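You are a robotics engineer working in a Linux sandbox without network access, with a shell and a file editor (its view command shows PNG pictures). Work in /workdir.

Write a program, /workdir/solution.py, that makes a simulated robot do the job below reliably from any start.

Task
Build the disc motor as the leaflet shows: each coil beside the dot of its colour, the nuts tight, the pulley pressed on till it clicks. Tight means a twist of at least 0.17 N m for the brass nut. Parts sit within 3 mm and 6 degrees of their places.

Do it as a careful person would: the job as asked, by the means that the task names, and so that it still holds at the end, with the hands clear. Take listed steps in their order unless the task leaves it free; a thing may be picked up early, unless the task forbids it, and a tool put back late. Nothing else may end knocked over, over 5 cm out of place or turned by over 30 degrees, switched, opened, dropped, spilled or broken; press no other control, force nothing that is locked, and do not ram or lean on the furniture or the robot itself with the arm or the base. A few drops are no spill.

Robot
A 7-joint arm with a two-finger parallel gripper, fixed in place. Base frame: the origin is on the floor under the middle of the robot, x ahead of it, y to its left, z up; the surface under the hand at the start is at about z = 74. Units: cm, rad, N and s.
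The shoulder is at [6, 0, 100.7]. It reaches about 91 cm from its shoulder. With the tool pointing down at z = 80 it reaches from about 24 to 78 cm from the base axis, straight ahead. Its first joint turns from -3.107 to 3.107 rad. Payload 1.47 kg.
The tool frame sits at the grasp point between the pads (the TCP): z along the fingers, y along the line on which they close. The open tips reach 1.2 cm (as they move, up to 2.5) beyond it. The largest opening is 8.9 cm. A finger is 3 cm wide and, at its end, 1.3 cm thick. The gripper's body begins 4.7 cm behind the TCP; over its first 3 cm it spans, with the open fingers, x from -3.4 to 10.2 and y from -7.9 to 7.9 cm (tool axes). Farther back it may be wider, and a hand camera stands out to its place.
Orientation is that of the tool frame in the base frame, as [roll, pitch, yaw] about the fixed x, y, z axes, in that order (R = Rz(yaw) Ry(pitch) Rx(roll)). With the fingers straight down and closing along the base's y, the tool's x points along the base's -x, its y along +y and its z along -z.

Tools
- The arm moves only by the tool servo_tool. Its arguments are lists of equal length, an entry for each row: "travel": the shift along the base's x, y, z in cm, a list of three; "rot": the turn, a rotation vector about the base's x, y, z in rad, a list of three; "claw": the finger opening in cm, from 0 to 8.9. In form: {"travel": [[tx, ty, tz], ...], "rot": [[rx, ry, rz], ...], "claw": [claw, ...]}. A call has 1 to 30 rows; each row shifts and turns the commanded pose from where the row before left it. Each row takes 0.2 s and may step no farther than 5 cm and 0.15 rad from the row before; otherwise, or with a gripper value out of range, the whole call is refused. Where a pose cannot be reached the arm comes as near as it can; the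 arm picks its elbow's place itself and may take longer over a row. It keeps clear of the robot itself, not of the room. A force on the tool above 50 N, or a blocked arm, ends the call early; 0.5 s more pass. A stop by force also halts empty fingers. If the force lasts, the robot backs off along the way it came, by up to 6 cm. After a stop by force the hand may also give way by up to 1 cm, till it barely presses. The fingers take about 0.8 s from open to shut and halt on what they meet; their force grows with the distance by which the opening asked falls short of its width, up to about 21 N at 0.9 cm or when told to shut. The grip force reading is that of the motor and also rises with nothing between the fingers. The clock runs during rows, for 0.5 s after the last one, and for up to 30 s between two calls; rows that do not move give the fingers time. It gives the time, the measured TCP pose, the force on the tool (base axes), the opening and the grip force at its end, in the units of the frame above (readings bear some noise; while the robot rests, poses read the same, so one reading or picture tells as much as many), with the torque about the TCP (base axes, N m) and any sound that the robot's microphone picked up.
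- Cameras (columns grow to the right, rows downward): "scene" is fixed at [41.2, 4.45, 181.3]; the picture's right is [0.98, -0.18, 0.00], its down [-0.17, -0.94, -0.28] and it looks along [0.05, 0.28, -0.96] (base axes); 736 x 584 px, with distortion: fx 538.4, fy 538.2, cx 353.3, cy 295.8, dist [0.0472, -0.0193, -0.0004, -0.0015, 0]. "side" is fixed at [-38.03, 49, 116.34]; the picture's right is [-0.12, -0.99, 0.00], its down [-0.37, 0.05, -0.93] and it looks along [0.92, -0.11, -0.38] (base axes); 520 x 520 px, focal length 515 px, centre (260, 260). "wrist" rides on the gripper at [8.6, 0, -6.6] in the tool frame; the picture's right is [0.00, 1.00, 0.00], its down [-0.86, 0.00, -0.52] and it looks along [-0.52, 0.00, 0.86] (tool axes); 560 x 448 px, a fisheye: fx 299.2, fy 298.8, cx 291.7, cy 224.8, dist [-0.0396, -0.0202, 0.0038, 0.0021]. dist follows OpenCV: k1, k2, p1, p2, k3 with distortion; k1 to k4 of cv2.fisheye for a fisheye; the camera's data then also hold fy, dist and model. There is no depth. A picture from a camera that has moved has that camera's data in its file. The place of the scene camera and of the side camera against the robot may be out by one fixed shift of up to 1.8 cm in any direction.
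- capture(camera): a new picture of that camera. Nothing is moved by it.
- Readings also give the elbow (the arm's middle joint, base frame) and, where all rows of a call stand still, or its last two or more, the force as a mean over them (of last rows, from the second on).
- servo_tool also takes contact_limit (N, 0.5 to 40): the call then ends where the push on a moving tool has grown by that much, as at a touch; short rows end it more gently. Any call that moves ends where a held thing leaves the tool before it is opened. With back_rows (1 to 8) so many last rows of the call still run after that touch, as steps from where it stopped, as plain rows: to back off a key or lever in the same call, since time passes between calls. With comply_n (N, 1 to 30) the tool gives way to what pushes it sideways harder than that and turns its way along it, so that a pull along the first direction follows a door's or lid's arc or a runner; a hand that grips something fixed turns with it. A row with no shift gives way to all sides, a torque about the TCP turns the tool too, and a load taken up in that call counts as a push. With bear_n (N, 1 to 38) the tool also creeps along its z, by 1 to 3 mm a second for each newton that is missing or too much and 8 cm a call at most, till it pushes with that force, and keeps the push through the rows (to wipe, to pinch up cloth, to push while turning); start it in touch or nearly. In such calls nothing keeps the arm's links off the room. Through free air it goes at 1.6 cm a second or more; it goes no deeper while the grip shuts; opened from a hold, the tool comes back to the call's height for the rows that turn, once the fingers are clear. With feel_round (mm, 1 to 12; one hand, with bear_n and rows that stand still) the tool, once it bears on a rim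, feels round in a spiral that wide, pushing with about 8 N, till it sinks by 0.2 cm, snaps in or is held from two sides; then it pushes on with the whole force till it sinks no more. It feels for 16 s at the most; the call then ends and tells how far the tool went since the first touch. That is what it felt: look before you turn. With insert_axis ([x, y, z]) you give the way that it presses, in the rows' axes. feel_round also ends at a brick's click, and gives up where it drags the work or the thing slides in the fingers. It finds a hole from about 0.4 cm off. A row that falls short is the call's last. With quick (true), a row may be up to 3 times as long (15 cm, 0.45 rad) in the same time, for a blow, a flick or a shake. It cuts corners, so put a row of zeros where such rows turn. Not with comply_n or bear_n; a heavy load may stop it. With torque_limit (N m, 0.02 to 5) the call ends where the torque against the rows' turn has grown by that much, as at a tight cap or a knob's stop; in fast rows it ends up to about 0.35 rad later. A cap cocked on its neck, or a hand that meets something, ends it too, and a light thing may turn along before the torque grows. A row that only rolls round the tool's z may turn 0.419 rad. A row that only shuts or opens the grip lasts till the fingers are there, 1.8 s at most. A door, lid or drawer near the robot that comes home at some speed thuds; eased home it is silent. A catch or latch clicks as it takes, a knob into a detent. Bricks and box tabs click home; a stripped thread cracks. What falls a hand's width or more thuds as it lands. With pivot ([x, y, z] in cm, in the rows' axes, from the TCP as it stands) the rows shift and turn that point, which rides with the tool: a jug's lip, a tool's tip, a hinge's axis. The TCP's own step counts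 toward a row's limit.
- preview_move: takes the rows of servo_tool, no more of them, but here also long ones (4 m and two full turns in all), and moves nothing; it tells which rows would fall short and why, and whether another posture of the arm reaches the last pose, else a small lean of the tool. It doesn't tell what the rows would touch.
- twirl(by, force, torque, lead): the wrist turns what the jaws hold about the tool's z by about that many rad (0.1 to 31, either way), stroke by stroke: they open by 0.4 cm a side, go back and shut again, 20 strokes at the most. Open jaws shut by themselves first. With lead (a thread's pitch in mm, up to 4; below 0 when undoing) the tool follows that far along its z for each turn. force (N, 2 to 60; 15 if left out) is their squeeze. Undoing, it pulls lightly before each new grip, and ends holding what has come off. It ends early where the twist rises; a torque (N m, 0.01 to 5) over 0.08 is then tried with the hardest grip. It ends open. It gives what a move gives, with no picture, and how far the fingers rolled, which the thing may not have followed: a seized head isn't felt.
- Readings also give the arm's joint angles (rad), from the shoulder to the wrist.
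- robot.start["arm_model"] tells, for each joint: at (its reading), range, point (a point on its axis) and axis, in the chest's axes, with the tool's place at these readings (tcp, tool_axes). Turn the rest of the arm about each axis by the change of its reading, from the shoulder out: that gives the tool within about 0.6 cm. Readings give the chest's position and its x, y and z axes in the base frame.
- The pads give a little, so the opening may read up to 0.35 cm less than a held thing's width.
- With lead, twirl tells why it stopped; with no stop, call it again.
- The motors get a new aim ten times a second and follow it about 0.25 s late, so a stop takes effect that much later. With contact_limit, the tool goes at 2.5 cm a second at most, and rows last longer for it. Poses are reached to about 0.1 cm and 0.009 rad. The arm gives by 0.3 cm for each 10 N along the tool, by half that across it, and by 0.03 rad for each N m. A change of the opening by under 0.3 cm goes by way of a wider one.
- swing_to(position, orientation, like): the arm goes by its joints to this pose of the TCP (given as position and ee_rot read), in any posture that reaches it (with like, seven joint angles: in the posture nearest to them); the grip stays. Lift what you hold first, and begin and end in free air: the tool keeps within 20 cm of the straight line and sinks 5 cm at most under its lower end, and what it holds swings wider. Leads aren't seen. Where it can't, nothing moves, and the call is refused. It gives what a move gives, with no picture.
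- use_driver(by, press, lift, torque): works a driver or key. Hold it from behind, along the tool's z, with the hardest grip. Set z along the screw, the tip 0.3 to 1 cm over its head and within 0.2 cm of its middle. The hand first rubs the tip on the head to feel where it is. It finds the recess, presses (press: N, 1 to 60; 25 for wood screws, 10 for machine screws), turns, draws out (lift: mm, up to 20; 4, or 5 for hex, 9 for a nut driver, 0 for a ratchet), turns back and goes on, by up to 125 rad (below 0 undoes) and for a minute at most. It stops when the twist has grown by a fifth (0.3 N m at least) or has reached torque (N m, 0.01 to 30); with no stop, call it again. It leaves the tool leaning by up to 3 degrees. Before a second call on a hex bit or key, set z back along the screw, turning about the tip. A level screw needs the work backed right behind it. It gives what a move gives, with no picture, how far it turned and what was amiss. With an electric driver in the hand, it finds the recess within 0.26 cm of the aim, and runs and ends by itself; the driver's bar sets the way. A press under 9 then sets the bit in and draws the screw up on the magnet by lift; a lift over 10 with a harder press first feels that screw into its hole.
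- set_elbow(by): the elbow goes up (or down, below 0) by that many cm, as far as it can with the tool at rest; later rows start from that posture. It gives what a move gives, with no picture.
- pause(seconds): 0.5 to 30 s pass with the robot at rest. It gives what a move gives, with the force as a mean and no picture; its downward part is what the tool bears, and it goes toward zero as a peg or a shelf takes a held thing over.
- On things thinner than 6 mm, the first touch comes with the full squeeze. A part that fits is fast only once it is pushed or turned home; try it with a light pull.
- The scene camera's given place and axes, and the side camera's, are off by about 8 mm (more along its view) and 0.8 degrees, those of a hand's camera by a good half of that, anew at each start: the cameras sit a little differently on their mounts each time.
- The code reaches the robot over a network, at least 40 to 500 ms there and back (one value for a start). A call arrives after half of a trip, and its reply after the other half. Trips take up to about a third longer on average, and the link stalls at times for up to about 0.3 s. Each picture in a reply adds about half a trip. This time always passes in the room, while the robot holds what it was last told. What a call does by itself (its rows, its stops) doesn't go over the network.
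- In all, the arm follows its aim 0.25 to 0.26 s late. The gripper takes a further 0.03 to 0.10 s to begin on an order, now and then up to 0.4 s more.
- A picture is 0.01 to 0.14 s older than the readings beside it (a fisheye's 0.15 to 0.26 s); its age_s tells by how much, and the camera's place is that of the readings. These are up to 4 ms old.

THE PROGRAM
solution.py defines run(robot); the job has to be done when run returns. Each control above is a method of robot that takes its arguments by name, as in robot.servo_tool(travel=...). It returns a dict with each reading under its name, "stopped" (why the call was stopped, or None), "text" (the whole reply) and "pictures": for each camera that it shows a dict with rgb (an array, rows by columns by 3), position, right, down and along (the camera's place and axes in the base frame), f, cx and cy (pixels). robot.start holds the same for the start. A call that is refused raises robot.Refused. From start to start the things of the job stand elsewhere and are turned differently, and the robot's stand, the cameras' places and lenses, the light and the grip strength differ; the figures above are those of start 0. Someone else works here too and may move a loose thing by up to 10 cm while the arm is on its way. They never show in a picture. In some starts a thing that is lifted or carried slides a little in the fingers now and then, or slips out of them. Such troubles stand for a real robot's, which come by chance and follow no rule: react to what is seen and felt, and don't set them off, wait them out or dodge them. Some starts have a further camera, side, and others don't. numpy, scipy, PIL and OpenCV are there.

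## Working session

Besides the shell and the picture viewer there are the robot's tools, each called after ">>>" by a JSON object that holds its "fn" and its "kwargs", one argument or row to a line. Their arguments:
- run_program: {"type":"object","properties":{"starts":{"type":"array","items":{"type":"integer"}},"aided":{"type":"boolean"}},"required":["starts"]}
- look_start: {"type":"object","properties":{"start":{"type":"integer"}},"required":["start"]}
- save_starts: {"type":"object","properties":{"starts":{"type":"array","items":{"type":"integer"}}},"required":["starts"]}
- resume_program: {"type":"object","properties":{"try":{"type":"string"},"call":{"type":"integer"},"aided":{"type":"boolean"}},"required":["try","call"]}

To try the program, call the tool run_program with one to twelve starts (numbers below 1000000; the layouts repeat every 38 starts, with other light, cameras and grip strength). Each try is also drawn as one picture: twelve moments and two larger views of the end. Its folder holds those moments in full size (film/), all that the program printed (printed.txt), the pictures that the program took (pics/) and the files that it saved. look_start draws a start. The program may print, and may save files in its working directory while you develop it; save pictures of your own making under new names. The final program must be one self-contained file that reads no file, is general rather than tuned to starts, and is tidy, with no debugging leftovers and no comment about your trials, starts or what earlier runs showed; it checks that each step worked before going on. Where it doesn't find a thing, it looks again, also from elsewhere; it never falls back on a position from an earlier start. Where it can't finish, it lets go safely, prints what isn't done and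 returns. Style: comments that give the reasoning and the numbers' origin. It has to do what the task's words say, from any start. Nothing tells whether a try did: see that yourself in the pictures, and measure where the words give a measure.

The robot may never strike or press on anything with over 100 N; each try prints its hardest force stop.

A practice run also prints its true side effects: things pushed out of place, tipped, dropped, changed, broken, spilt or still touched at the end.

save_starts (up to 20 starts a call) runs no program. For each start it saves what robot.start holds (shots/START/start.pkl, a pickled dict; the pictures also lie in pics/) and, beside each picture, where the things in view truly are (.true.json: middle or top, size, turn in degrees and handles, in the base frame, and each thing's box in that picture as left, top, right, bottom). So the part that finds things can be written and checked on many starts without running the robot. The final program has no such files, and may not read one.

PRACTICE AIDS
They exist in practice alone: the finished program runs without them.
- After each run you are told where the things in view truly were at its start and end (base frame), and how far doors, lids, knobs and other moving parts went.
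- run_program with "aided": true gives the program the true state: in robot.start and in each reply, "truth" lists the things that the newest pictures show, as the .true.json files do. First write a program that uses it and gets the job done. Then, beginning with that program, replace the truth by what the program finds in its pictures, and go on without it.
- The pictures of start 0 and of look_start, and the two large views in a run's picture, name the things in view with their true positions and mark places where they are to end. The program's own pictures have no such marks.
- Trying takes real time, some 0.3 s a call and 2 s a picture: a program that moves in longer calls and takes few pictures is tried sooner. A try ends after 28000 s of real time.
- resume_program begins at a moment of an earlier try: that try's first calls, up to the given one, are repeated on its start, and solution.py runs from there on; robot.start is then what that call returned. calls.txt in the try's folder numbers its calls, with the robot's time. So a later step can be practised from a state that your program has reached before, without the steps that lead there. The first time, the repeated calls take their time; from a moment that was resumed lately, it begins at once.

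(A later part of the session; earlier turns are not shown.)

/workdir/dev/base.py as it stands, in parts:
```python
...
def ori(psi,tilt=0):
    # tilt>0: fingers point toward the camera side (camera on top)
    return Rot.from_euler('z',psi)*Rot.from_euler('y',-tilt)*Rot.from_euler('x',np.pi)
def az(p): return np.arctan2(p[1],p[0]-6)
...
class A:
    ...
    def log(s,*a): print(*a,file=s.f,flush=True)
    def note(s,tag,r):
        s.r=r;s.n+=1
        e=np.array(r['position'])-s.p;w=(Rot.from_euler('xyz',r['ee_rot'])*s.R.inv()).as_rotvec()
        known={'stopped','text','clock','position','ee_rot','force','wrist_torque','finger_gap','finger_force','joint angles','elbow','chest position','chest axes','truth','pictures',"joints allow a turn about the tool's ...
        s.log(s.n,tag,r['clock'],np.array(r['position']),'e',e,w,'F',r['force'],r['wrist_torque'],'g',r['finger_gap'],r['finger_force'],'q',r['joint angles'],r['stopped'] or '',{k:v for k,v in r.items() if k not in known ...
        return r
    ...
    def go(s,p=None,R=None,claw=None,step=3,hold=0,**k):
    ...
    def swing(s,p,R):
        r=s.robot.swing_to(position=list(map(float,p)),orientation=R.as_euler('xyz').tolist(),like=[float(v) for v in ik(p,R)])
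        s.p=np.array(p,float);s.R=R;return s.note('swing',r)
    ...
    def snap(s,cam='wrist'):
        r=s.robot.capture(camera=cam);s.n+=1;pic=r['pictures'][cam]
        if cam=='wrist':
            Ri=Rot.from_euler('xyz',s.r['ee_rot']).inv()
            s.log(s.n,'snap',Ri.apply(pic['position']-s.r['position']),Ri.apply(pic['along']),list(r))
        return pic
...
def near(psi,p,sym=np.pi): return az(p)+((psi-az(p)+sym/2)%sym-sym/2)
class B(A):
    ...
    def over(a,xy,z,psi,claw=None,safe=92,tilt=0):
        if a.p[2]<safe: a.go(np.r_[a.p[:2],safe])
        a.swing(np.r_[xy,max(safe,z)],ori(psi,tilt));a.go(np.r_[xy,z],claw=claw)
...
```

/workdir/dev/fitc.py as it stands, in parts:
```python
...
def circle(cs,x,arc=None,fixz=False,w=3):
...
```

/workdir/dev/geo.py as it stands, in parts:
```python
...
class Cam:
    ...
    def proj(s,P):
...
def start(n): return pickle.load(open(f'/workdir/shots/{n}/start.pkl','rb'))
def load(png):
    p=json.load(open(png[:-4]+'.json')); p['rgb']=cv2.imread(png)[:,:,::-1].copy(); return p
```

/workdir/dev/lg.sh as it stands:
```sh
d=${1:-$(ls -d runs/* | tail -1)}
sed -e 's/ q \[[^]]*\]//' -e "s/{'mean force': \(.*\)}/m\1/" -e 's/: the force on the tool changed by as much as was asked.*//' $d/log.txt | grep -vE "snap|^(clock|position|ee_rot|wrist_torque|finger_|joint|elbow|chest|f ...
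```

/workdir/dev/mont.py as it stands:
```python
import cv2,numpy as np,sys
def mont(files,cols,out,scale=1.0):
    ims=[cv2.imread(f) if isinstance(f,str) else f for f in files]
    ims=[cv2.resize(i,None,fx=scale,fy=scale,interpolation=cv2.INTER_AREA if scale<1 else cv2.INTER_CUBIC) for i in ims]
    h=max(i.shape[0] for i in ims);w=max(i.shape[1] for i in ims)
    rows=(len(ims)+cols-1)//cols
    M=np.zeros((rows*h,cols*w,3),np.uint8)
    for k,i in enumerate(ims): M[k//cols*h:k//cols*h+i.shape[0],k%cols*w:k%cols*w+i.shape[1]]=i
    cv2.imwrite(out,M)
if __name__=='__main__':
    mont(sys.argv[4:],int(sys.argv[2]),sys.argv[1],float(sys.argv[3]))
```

View /workdir/v/a.png

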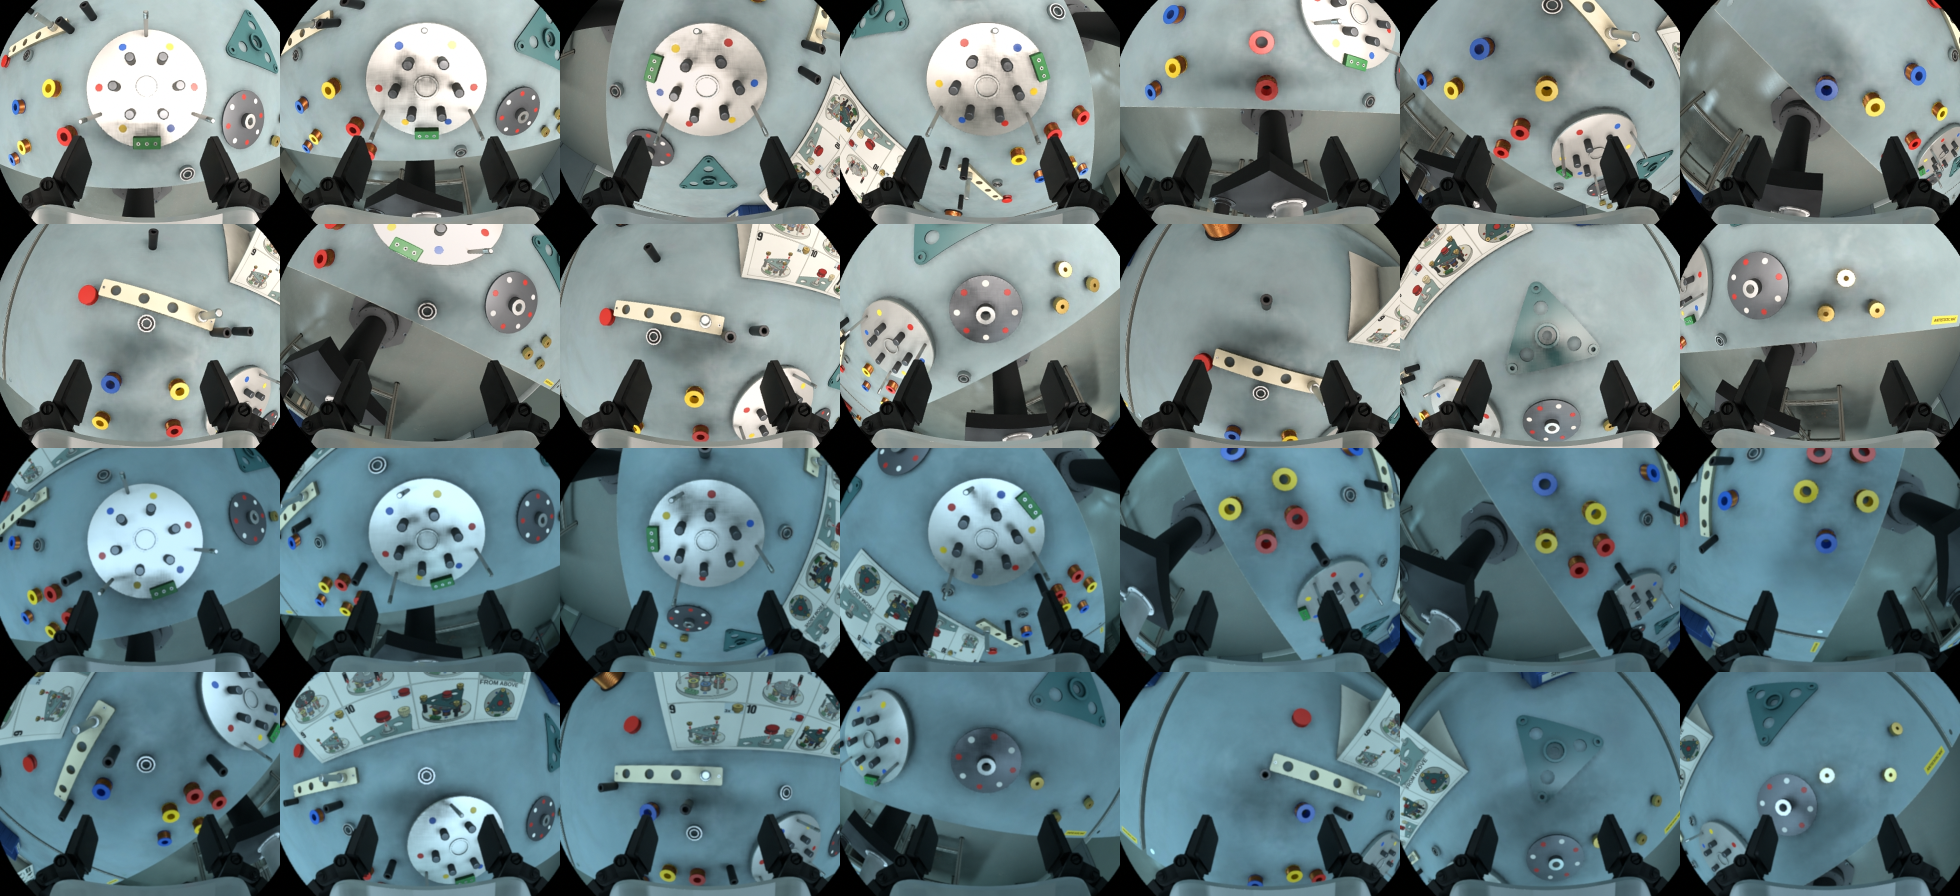

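```bash
cd /workdir; cat > dev/lay.py <<'E'
import sys; sys.path.insert(0,'dev')
from geo import *
from mont import mont
import glob
def truth(n):
    T={}
    for f in glob.glob(f'/workdir/shots/{n}/pics/*.true.json'):
        for t in json.load(open(f))['things']: T[(t['name'],tuple(t['centre']))]=t
    return list(T.values())
if __name__=='__main__':
    ims=[]
    a=np.radians(45)
    for n in range(int(sys.argv[1]),int(sys.argv[2])):
        s=start(n);c=Cam(s['pictures']['scene'])
        S=4.5
        U,V=np.meshgrid(np.arange(-55,55,1/S),np.arange(95,22,-1/S))
        X=U*np.sin(a)+V*np.cos(a);Y=-U*np.cos(a)+V*np.sin(a)
        uv=c.proj(np.stack([X,Y,0*X+74.5],-1)).astype('f4')
        o=cv2.remap(c.rgb[:,:,::-1],uv[...,0],uv[...,1],cv2.INTER_CUBIC)
        f=lambda x,y:(int((x*np.sin(a)-y*np.cos(a)+55)*S),int((95-x*np.cos(a)-y*np.sin(a))*S))
        cv2.circle(o,f(6,0),int(71*S),(0,0,255),1)
        cv2.putText(o,str(n),(5,20),0,.7,(0,255,255),2)
        ims.append(o)
    mont(ims,4,'v/a.png')
E
python3 dev/lay.py 0 20; cp v/a.png v/b.png; python3 dev/lay.py 20 38
```

```text
(no output)
```

View /workdir/v/b.png

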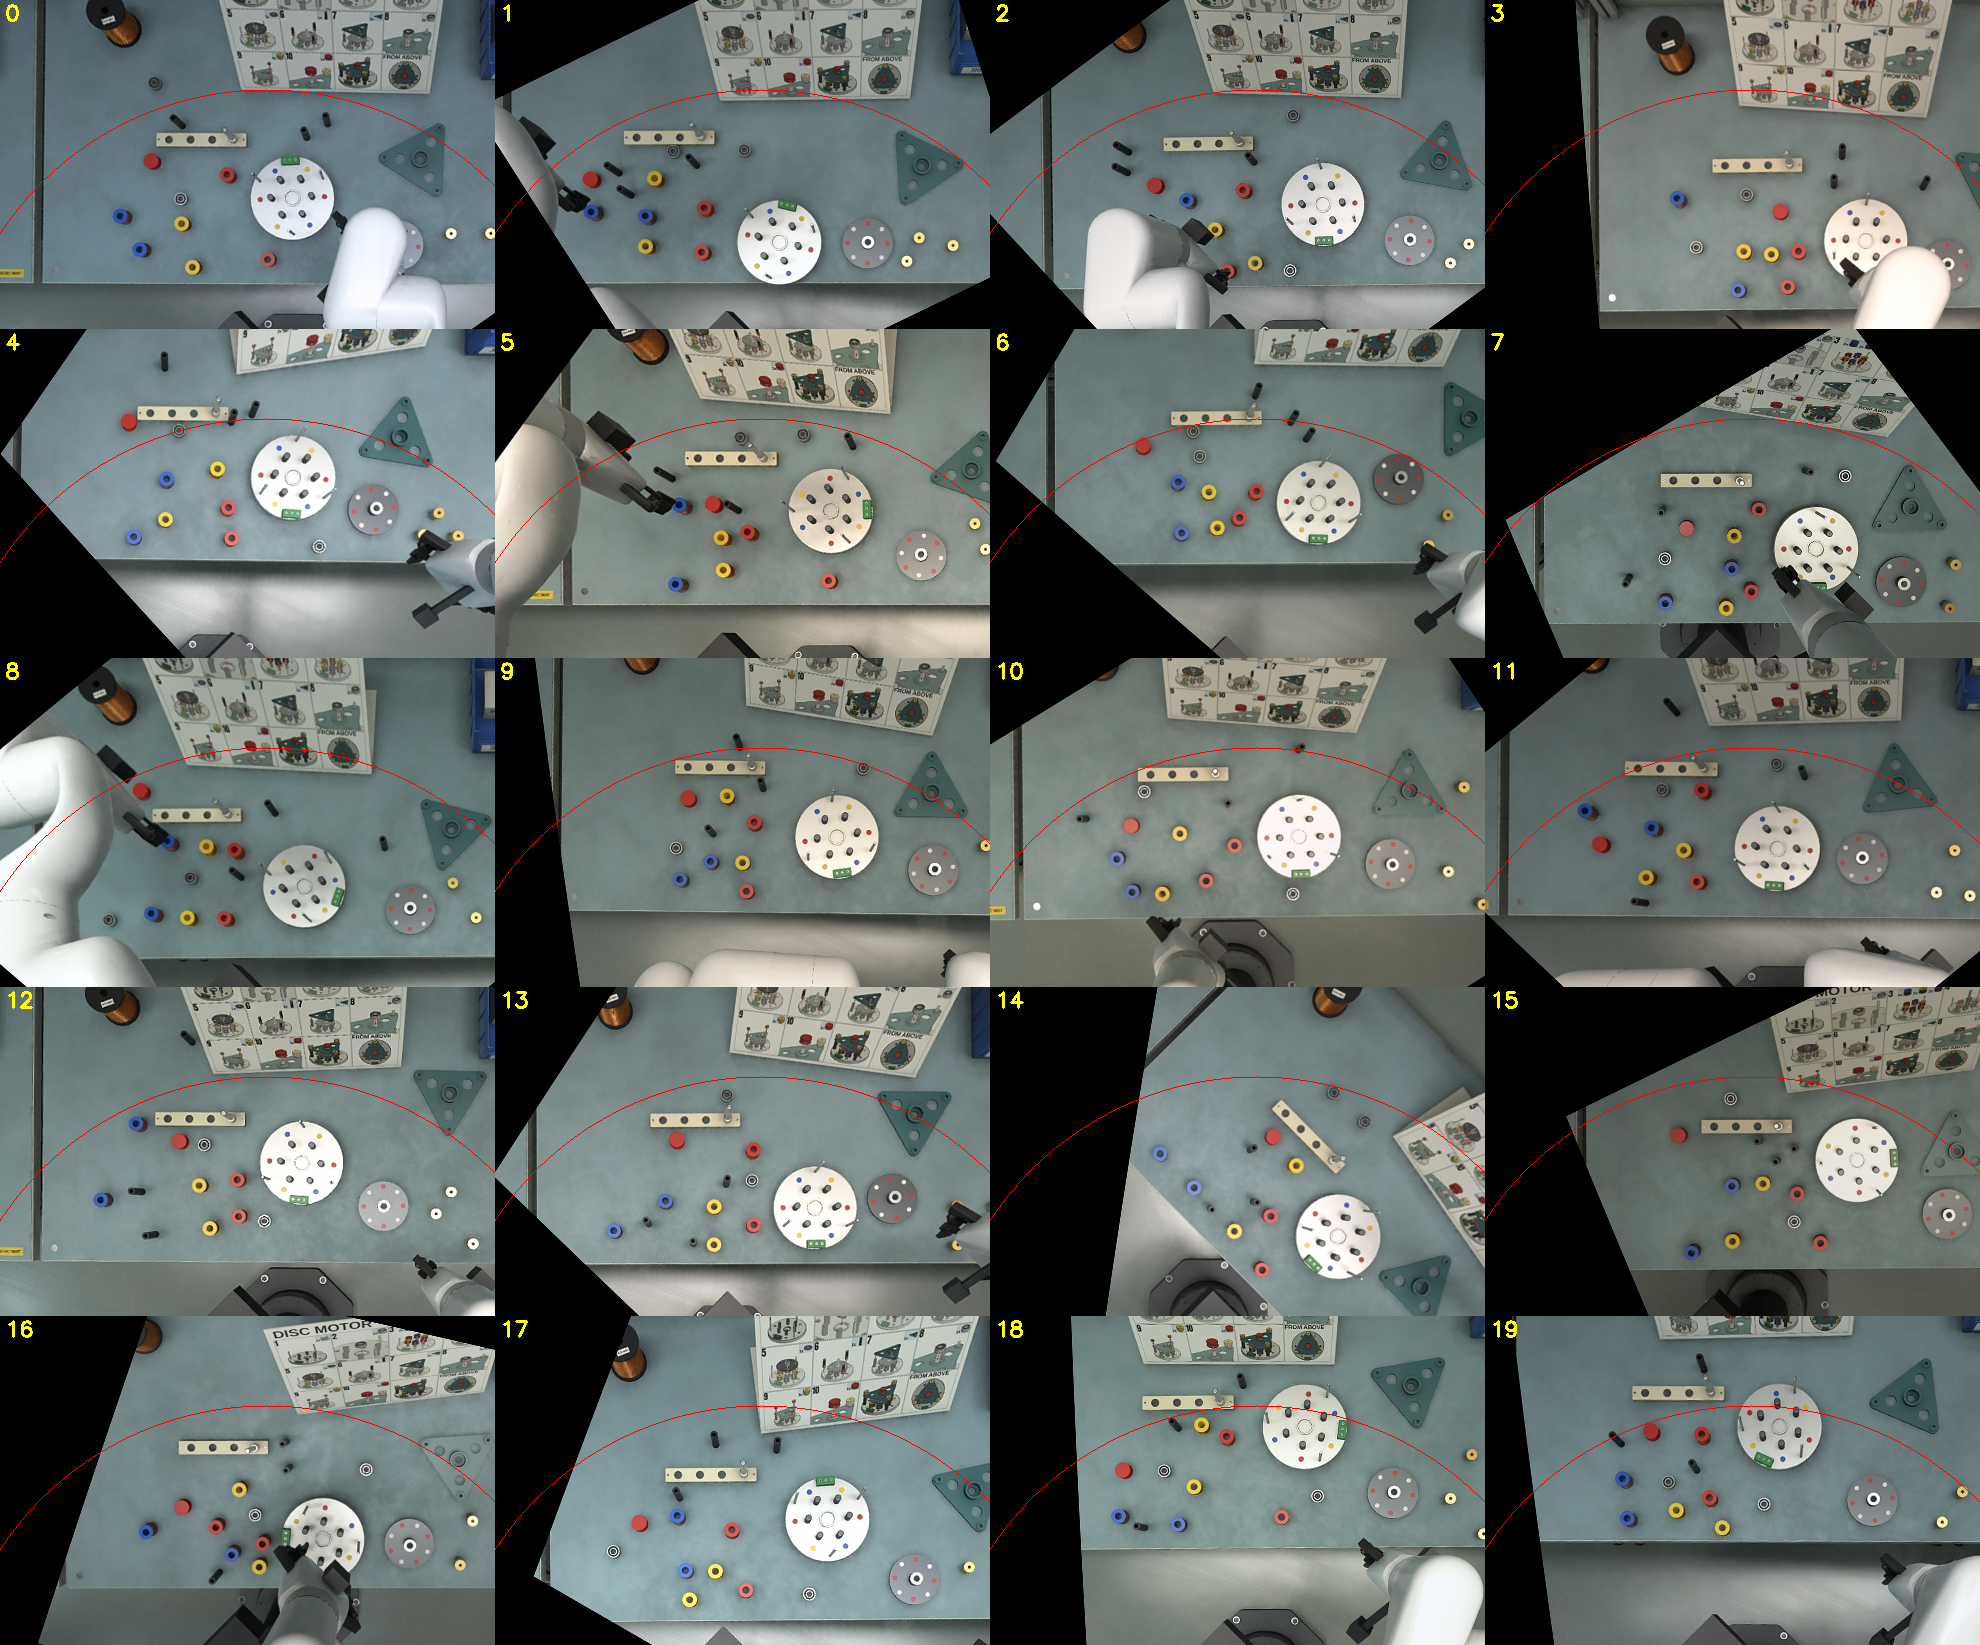

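View /workdir/v/a.png

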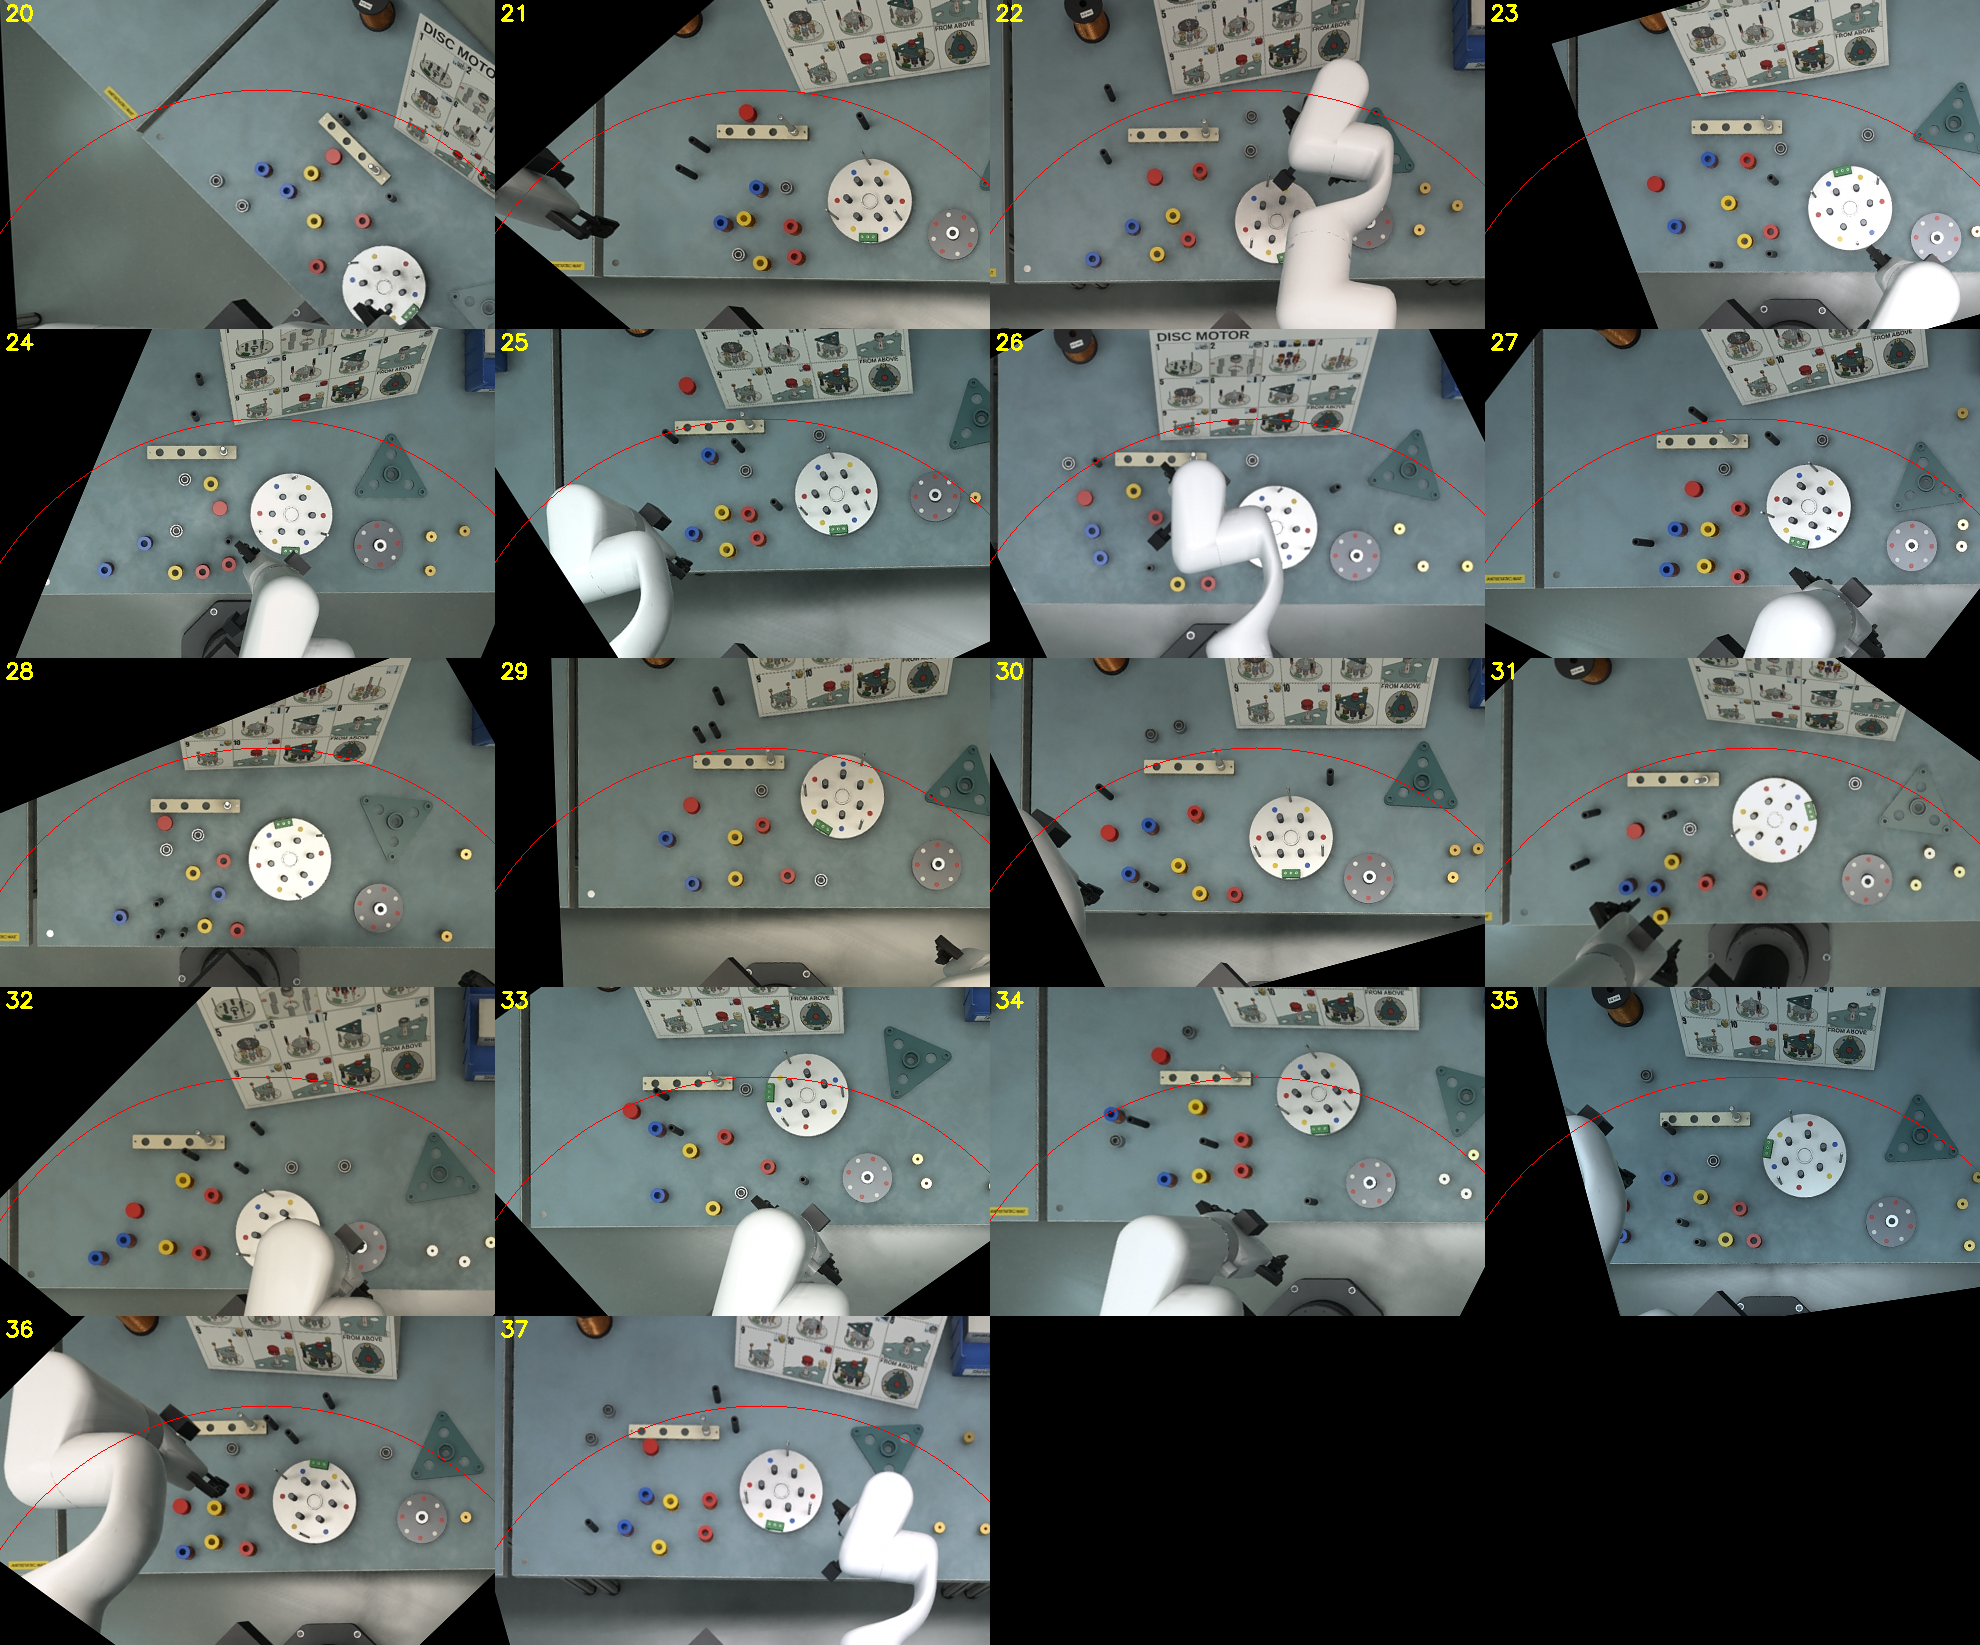

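```bash
cd /workdir
cp dev/base.py solution.py; cat >> solution.py <<'E'
def run(robot):
    a=B(robot)
    T=robot.start['truth']
    a.go(np.r_[a.p[:2],105])
    st=[t for t in T if t['name']=='stator plate'][0];c=np.array(st['centre'][:2]);yaw=np.radians(st['yaw'])
    if np.hypot(c[0]-6,c[1])>63:
        ang=yaw+np.radians(60)*np.arange(6);k=np.argmin(np.cos(ang-az(c)));t=ang[k]
        p=c+4.4*np.array([np.cos(t),np.sin(t)]);psi=near(t+np.pi/2,p)
        a.over(p,88,psi,2.8,safe=95);a.snap()
        a.go(np.r_[p,76.6+2.45],step=1,contact_limit=8);a.go(claw=0);a.snap()
        e=np.array([np.cos(az(c)),np.sin(az(c)),0])
        for i in range(4): a.go(a.p-2.2*e,step=.5)
        a.go(claw=2.8);a.go(a.p+[0,0,10]);a.snap()
    else:
        pl=[t for t in T if 'bearing plate' in t['name']][0];a.log(pl)
        c=np.array(pl['centre'][:2]);e=np.array([np.cos(az(c)),np.sin(az(c)),0]);tilt=.7
        R=ori(az(c),tilt);tipv=R.apply([-1.5,0,2.5]);q=np.r_[c,74.4]-4*e-tipv
        a.swing(q-6*e+[0,0,12],R);a.go(claw=0);a.snap();a.go(q+[0,0,1.5]);a.go(q-[0,0,.8],step=.3,contact_limit=5);a.snap()
        a.go(a.p-[0,0,.15])
        for i in range(4): a.go(a.p-2*e,step=.5)
        a.snap();a.go(a.p+[0,0,10]);a.snap()
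E
```

```text
(no output)
```

>>> {"fn": "run_program", "kwargs": {
  "starts": [34,25],
  "aided": true
}}

```text
start 34: the program ran to its end; ended at 19 s after 14 calls; force stops 0; side effects: none; picture: runs/010_start34/film.png
truly, at the start (base frame, cm): stator plate middle [64.2, 37.0, 78.5], turned -41.0 degrees; red pole coil middle [40.2, 36.7, 75.2], turned -25.0 degrees; yellow pole coil middle [32.8, 42.3, 75.2], turned -80.0 degrees; blue pole coil middle [26.9, 47.1, 75.2], turned -49.0 degrees; red pole coil middle [45.0, 41.5, 75.2], turned -173.0 degrees; yellow pole coil middle [43.0, 53.6, 75.2], turned 176.0 degrees; blue pole coil middle [28.7, 65.4, 75.2], turned 41.0 degrees; ball bearing middle [24.9, 61.4, 74.6], turned 103.0 degrees; ball bearing middle [53.3, 67.3, 74.6], turned -129.0 degrees; motor shaft middle [53.9, 52.2, 78.2], turned -45.0 degrees; rotor disc middle [58.4, 15.0, 75.0], turned -19.0 degrees; spacer sleeve middle [31.8, 59.8, 76.6], turned -133.0 degrees; spacer sleeve middle [46.3, 21.0, 76.6], turned 152.0 degrees; spacer sleeve middle [39.5, 45.7, 76.6], turned -172.0 degrees; bearing plate middle [87.4, 15.8, 74.6], turned 0.0 degrees; brass nut middle [70.7, 4.0, 75.0], turned 62.0 degrees
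truly, at the end (base frame, cm): stator plate middle [56.9, 32.7, 78.5], turned -35.0 degrees; red pole coil middle [40.2, 36.7, 75.2], turned -25.0 degrees; yellow pole coil middle [32.8, 42.3, 75.2], turned -80.0 degrees; blue pole coil middle [26.9, 47.1, 75.2], turned -49.0 degrees; red pole coil middle [45.0, 41.5, 75.2], turned -173.0 degrees; yellow pole coil middle [43.0, 53.6, 75.2], turned 176.0 degrees; blue pole coil middle [28.7, 65.4, 75.2], turned 41.0 degrees; ball bearing middle [24.9, 61.4, 74.6], turned 103.0 degrees; ball bearing middle [53.3, 67.3, 74.6], turned -129.0 degrees; motor shaft middle [53.9, 52.2, 78.2], turned -45.0 degrees; rotor disc middle [58.4, 15.0, 75.0], turned -19.0 degrees; spacer sleeve middle [31.8, 59.8, 76.6], turned -133.0 degrees; spacer sleeve middle [46.3, 21.0, 76.6], turned 152.0 degrees; spacer sleeve middle [39.5, 45.7, 76.6], turned -172.0 degrees; bearing plate middle [87.4, 15.8, 74.6], turned 0.0 degrees; brass nut middle [70.7, 4.0, 75.0], turned 62.0 degrees

start 25: the program ran to its end; ended at 18 s after 15 calls; force stops 0; side effects: none; picture: runs/010_start25/film.png
truly, at the start (base frame, cm): stator plate middle [56.0, 27.9, 78.5], turned -41.0 degrees; red pole coil middle [36.9, 33.6, 75.2], turned -54.0 degrees; yellow pole coil middle [30.3, 36.7, 75.2], turned 144.0 degrees; blue pole coil middle [27.6, 44.7, 75.2], turned 32.0 degrees; red pole coil middle [39.4, 38.8, 75.2], turned -58.0 degrees; yellow pole coil middle [35.5, 43.1, 75.2], turned 63.0 degrees; blue pole coil middle [42.6, 54.2, 75.2], turned 154.0 degrees; ball bearing middle [45.8, 46.2, 74.6], turned -177.0 degrees; ball bearing middle [62.9, 39.9, 74.6], turned 115.0 degrees; motor shaft middle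 [53.9, 52.2, 78.2], turned -45.0 degrees; rotor disc middle [71.0, 11.8, 75.0], turned -46.0 degrees; spacer sleeve middle [39.7, 62.9, 76.6], turned 128.0 degrees; spacer sleeve middle [45.1, 35.5, 76.6], turned -162.0 degrees; spacer sleeve middle [48.6, 50.6, 76.6], turned -31.0 degrees; bearing plate middle [91.7, 18.1, 74.6], turned -33.0 degrees; brass nut middle [76.7, 5.0, 75.0], turned -22.0 degrees
truly, at the end (base frame, cm): stator plate middle [56.0, 27.9, 78.5], turned -41.0 degrees; red pole coil middle [36.9, 33.6, 75.2], turned -54.0 degrees; yellow pole coil middle [30.3, 36.7, 75.2], turned 144.0 degrees; blue pole coil middle [27.6, 44.7, 75.2], turned 32.0 degrees; red pole coil middle [39.4, 38.8, 75.2], turned -58.0 degrees; yellow pole coil middle [35.5, 43.1, 75.2], turned 63.0 degrees; blue pole coil middle [42.6, 54.2, 75.2], turned 154.0 degrees; ball bearing middle [45.8, 46.2, 74.6], turned -177.0 degrees; ball bearing middle [62.9, 39.9, 74.6], turned 115.0 degrees; motor shaft middle [53.9, 52.2, 78.2], turned -45.0 degrees; rotor disc middle [69.6, 11.2, 75.0], turned -40.0 degrees; spacer sleeve middle [39.7, 62.9, 76.6], turned 128.0 degrees; spacer sleeve middle [45.1, 35.5, 76.6], turned -162.0 degrees; spacer sleeve middle [48.6, 50.6, 76.6], turned -31.0 degrees; bearing plate middle [77.4, 22.3, 74.6], turned -55.0 degrees; brass nut middle [76.7, 5.0, 75.0], turned -22.0 degrees
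```

```bash
cd /workdir; W=200 bash dev/lg.sh runs/010_start34; W=200 bash dev/lg.sh runs/010_start25; python3 dev/mont.py v/a.png 4 0.8 $(ls runs/010_start25/pics/*_wrist.png | tail -4)
```

```text
1 go 1.0 [ 39.73 15.96 104.94] e [-0.05 -0.01 -0.06] [0. 0. 0.] F [1.0, 0.3, 0.4] [0.04, -0.03, -0.03] g 8.87 0.0 
2 swing 3.1 [60.07 35.63 95.04] e [0.03 0.062 0.04 ] [-0.002 0.001 -0.001] F [0.4, 0.5, 0.4] [0.05, 0.01, 0.05] g 8.87 0.0 
3 go 4.4 [59.93 35.51 87.98] e [-0.11 -0.058 -0.02 ] [-0.004 0.005 -0.001] F [1.1, 0.9, 0.2] [0.02, 0.0, 0.0] g 2.81 0.0 
5 go 8.8 [60.02 35.63 79.08] e [-0.02 0.062 0.03 ] [-0.004 0.005 -0.001] F [0.1, 0.1, 0.3] [0.0, 0.01, 0.02] g 2.81 0.0 
6 go 9.9 [59.99 35.63 79.1 ] e [-0.05 0.062 0.05 ] [ 0. -0.004 -0.001] F [-0.3, -0.7, 0.7] [-0.06, 0.12, -0.02] g 1.42 25.1 m[-0.38, -0.27, 0.07]
8 go 11.7 [58.55 34.52 79.12] e [0.367 0.133 0.07 ] [ 0.005 -0.009 -0. ] F [6.7, 3.1, 0.5] [0.09, -0.12, 0.08] g 1.36 24.6 
9 go 13.3 [56.59 33.31 79.17] e [0.263 0.103 0.12 ] [ 0.005 -0.009 -0. ] F [6.1, 4.6, 0.6] [0.08, -0.16, 0.08] g 1.36 25.2 
10 go 14.9 [54.78 32.13 79.17] e [0.31 0.103 0.12 ] [ 0.006 -0.011 -0. ] F [6.0, 3.2, 0.0] [0.03, -0.01, 0.01] g 1.36 24.9 
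11 go 16.4 [52.91 30.91 79.2 ] e [0.297 0.064 0.15 ] [ 0.006 -0.011 -0. ] F [6.0, 4.3, 0.0] [0.05, 0.04, 0.08] g 1.36 24.9 
12 go 17.9 [52.91 30.92 79.2 ] e [0.297 0.074 0.15 ] [ 0.005 -0.009 -0. ] F [-0.4, 0.3, 0.5] [0.03, 0.0, 0.02] g 2.76 0.1 m[0.35, -0.09, 0.04]
13 go 19.2 [52.58 30.75 89.02] e [-0.033 -0.096 -0.03 ] [ 0.002 -0.001 -0. ] F [0.1, -0.5, -0.4] [0.01, 0.0, 0.02] g 2.76 0.1 
1 go 0.8 [ 26.11 33.93 104.97] e [ 0.1 -0.03 -0.03] [-0.002 -0. -0. ] F [0.5, 0.2, 0.2] [-0.01, -0.04, 0.0] g 8.88 0.0 
{'name': 'bearing plate', 'centre': [91.7, 18.1, 74.6], 'size': [16.4, 14.6, 1.3], 'yaw': -33.0, 'tilt': 0, 'foot_top_z': [74.0, 75.3]}
2 swing 4.0 [81.5 15.91 89.31] e [ 0.037 -0.028 0.032] [0.001 0.003 0.001] F [-0.5, -0.7, -0.2] [0.01, 0.01, 0.03] g 8.88 0.1 
3 go 5.6 [81.49 15.92 89.33] e [ 0.027 -0.018 0.052] [0.001 0.003 0.001] F [-0.7, -0.3, -0.4] [-0.03, 0.0, 0.0] g 0.0 18.9 m[-0.19, -0.37, -0.12]
5 go 7.4 [87.46 17.03 78.72] e [ 0.127 -0.148 -0.058] [0. 0.005 0.001] F [-0.3, 0.8, -0.7] [0.02, -0.01, 0.0] g 0.0 19.3 
6 go 9.5 [87.39 17.25 76.82] e [0.057 0.072 0.342] [ 0.003 -0.007 -0.001] F [0.9, -1.2, 3.1] [0.02, -0.03, 0.02] g 0.0 19.0 
8 go 10.4 [87.39 17.25 76.81] e [0.057 0.072 0.482] [ 0.003 -0.008 -0.001] F [-0.3, 0.2, 4.5] [-0.01, 0.01, -0.03] g 0.0 18.8 
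9 go 11.9 [85.61 16.79 76.81] e [0.234 0.026 0.482] [ 0.004 -0.011 0.001] F [2.6, 0.5, 4.7] [0.01, -0.05, -0.02] g 0.0 18.6 
10 go 13.5 [83.63 16.42 76.81] e [0.211 0.069 0.482] [ 0.006 -0.013 0. ] F [2.3, 0.5, 5.3] [0.05, -0.08, -0.07] g 0.0 18.6 
11 go 15.0 [81.78 15.98 76.84] e [0.317 0.042 0.512] [ 0.004 -0.011 -0.001] F [2.2, -0.5, 3.8] [0.11, -0.09, -0.01] g 0.0 18.4 
12 go 16.6 [79.91 15.55 76.81] e [0.404 0.025 0.482] [ 0.004 -0.011 -0.001] F [2.8, 0.2, 3.5] [0.06, -0.05, -0.02] g 0.0 19.2 
14 go 18.2 [79.64 15.66 86.33] e [0.134 0.135 0.002] [0.001 0. 0.001] F [0.4, 0.0, 0.4] [-0.01, 0.01, -0.01] g 0.0 19.3 
```

View /workdir/v/a.png

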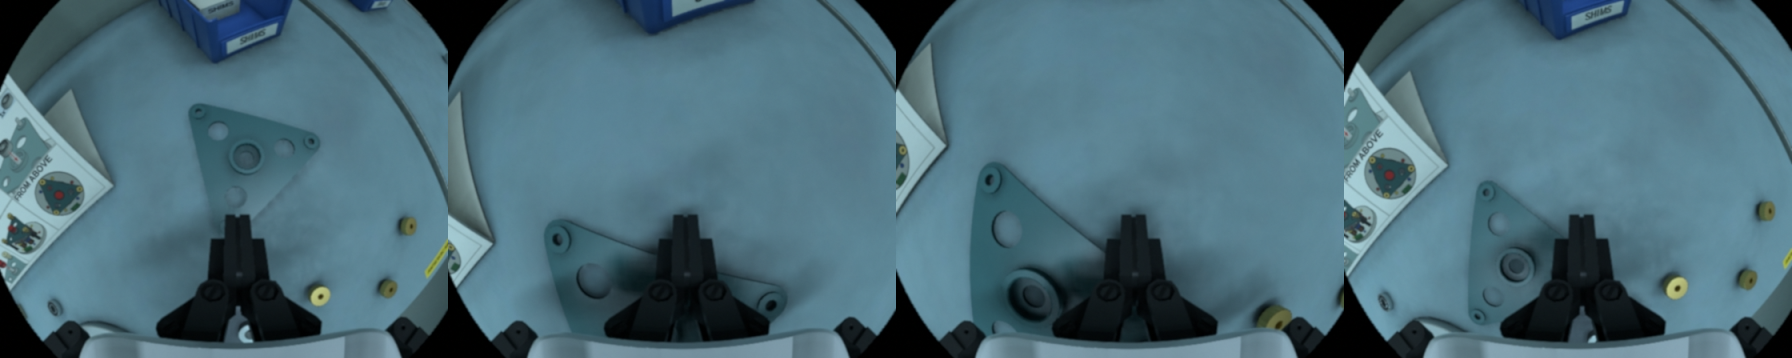

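```bash
cd /workdir
python3 - <<'E'
import pickle,numpy as np
from scipy.spatial.transform import Rotation as Rot
np.set_printoptions(precision=3,suppress=True,linewidth=200)
Rt=np.array([[0,1,0],[-.8559,0,-.517],[-.517,0,.8559]])
for s in (1,4,14,22,25,34):
    D=pickle.load(open(f'runs/009_start{s}/shots.pkl','rb'));A=[];b=[];W=[]
    for d in D:
        p=d['pic'];Rc=np.array([p['right'],p['down'],p['along']]);Rtool=Rc.T@Rt
        A.append(np.c_[Rtool,np.eye(3)]);b.append(np.array(p['position'])-d['tcp'])
        W.append((Rot.from_euler('xyz',d['rot']).inv()*Rot.from_matrix(Rtool)).as_rotvec())
    x=np.linalg.lstsq(np.vstack(A),np.concatenate(b),rcond=None)[0];r=(np.vstack(A)@x-np.concatenate(b)).reshape(-1,3)
    print(s,x,r.std(0),abs(r).max(),np.mean(W,0),np.std(W,0), p['f'],p['cx'],p['dist'])
print(D[0]['pic'].keys())
E
cat runs/009_start1/calls.txt | head -5
```

```text
1 [ 8.658  0.006 -6.643  0.121  0.015 -0.081] [0.019 0.02  0.02 ] 0.05675254744764047 [ 0.     0.    -0.001] [0.001 0.001 0.001] 299.2 291.7 [-0.04  -0.02   0.004  0.002]
4 [ 8.674  0.008 -6.687 -0.138  0.005 -0.11 ] [0.036 0.039 0.044] 0.10707681884215958 [ 0.    -0.    -0.001] [0.002 0.002 0.001] 299.2 291.7 [-0.04  -0.02   0.004  0.002]
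14 [ 8.655  0.006 -6.658  0.133 -0.068 -0.099] [0.034 0.021 0.021] 0.10942233305686422 [-0.001 -0.     0.   ] [0.001 0.002 0.001] 299.2 291.7 [-0.04  -0.02   0.004  0.002]
22 [ 8.652 -0.009 -6.666 -0.035  0.139 -0.093] [0.026 0.043 0.034] 0.13594166182309309 [-0.  0.  0.] [0.001 0.001 0.001] 299.2 291.7 [-0.04  -0.02   0.004  0.002]
25 [ 8.633 -0.004 -6.594  0.095  0.059 -0.024] [0.033 0.036 0.012] 0.10994278107771294 [-0. -0. -0.] [0.001 0.001 0.001] 299.2 291.7 [-0.04  -0.02   0.004  0.002]
34 [ 8.638  0.012 -6.621 -0.05   0.038 -0.037] [0.029 0.035 0.031] 0.11971307056189939 [-0.     0.    -0.001] [0.001 0.001 0.001] 299.2 291.7 [-0.04  -0.02   0.004  0.002]
dict_keys(['position', 'right', 'down', 'along', 'f', 'cx', 'cy', 'fy', 'dist', 'model', 'age_s'])
1 1.0 s servo_tool
2 3.8 s swing_to
3 3.9 s capture
4 6.0 s servo_tool
5 6.1 s capture
```

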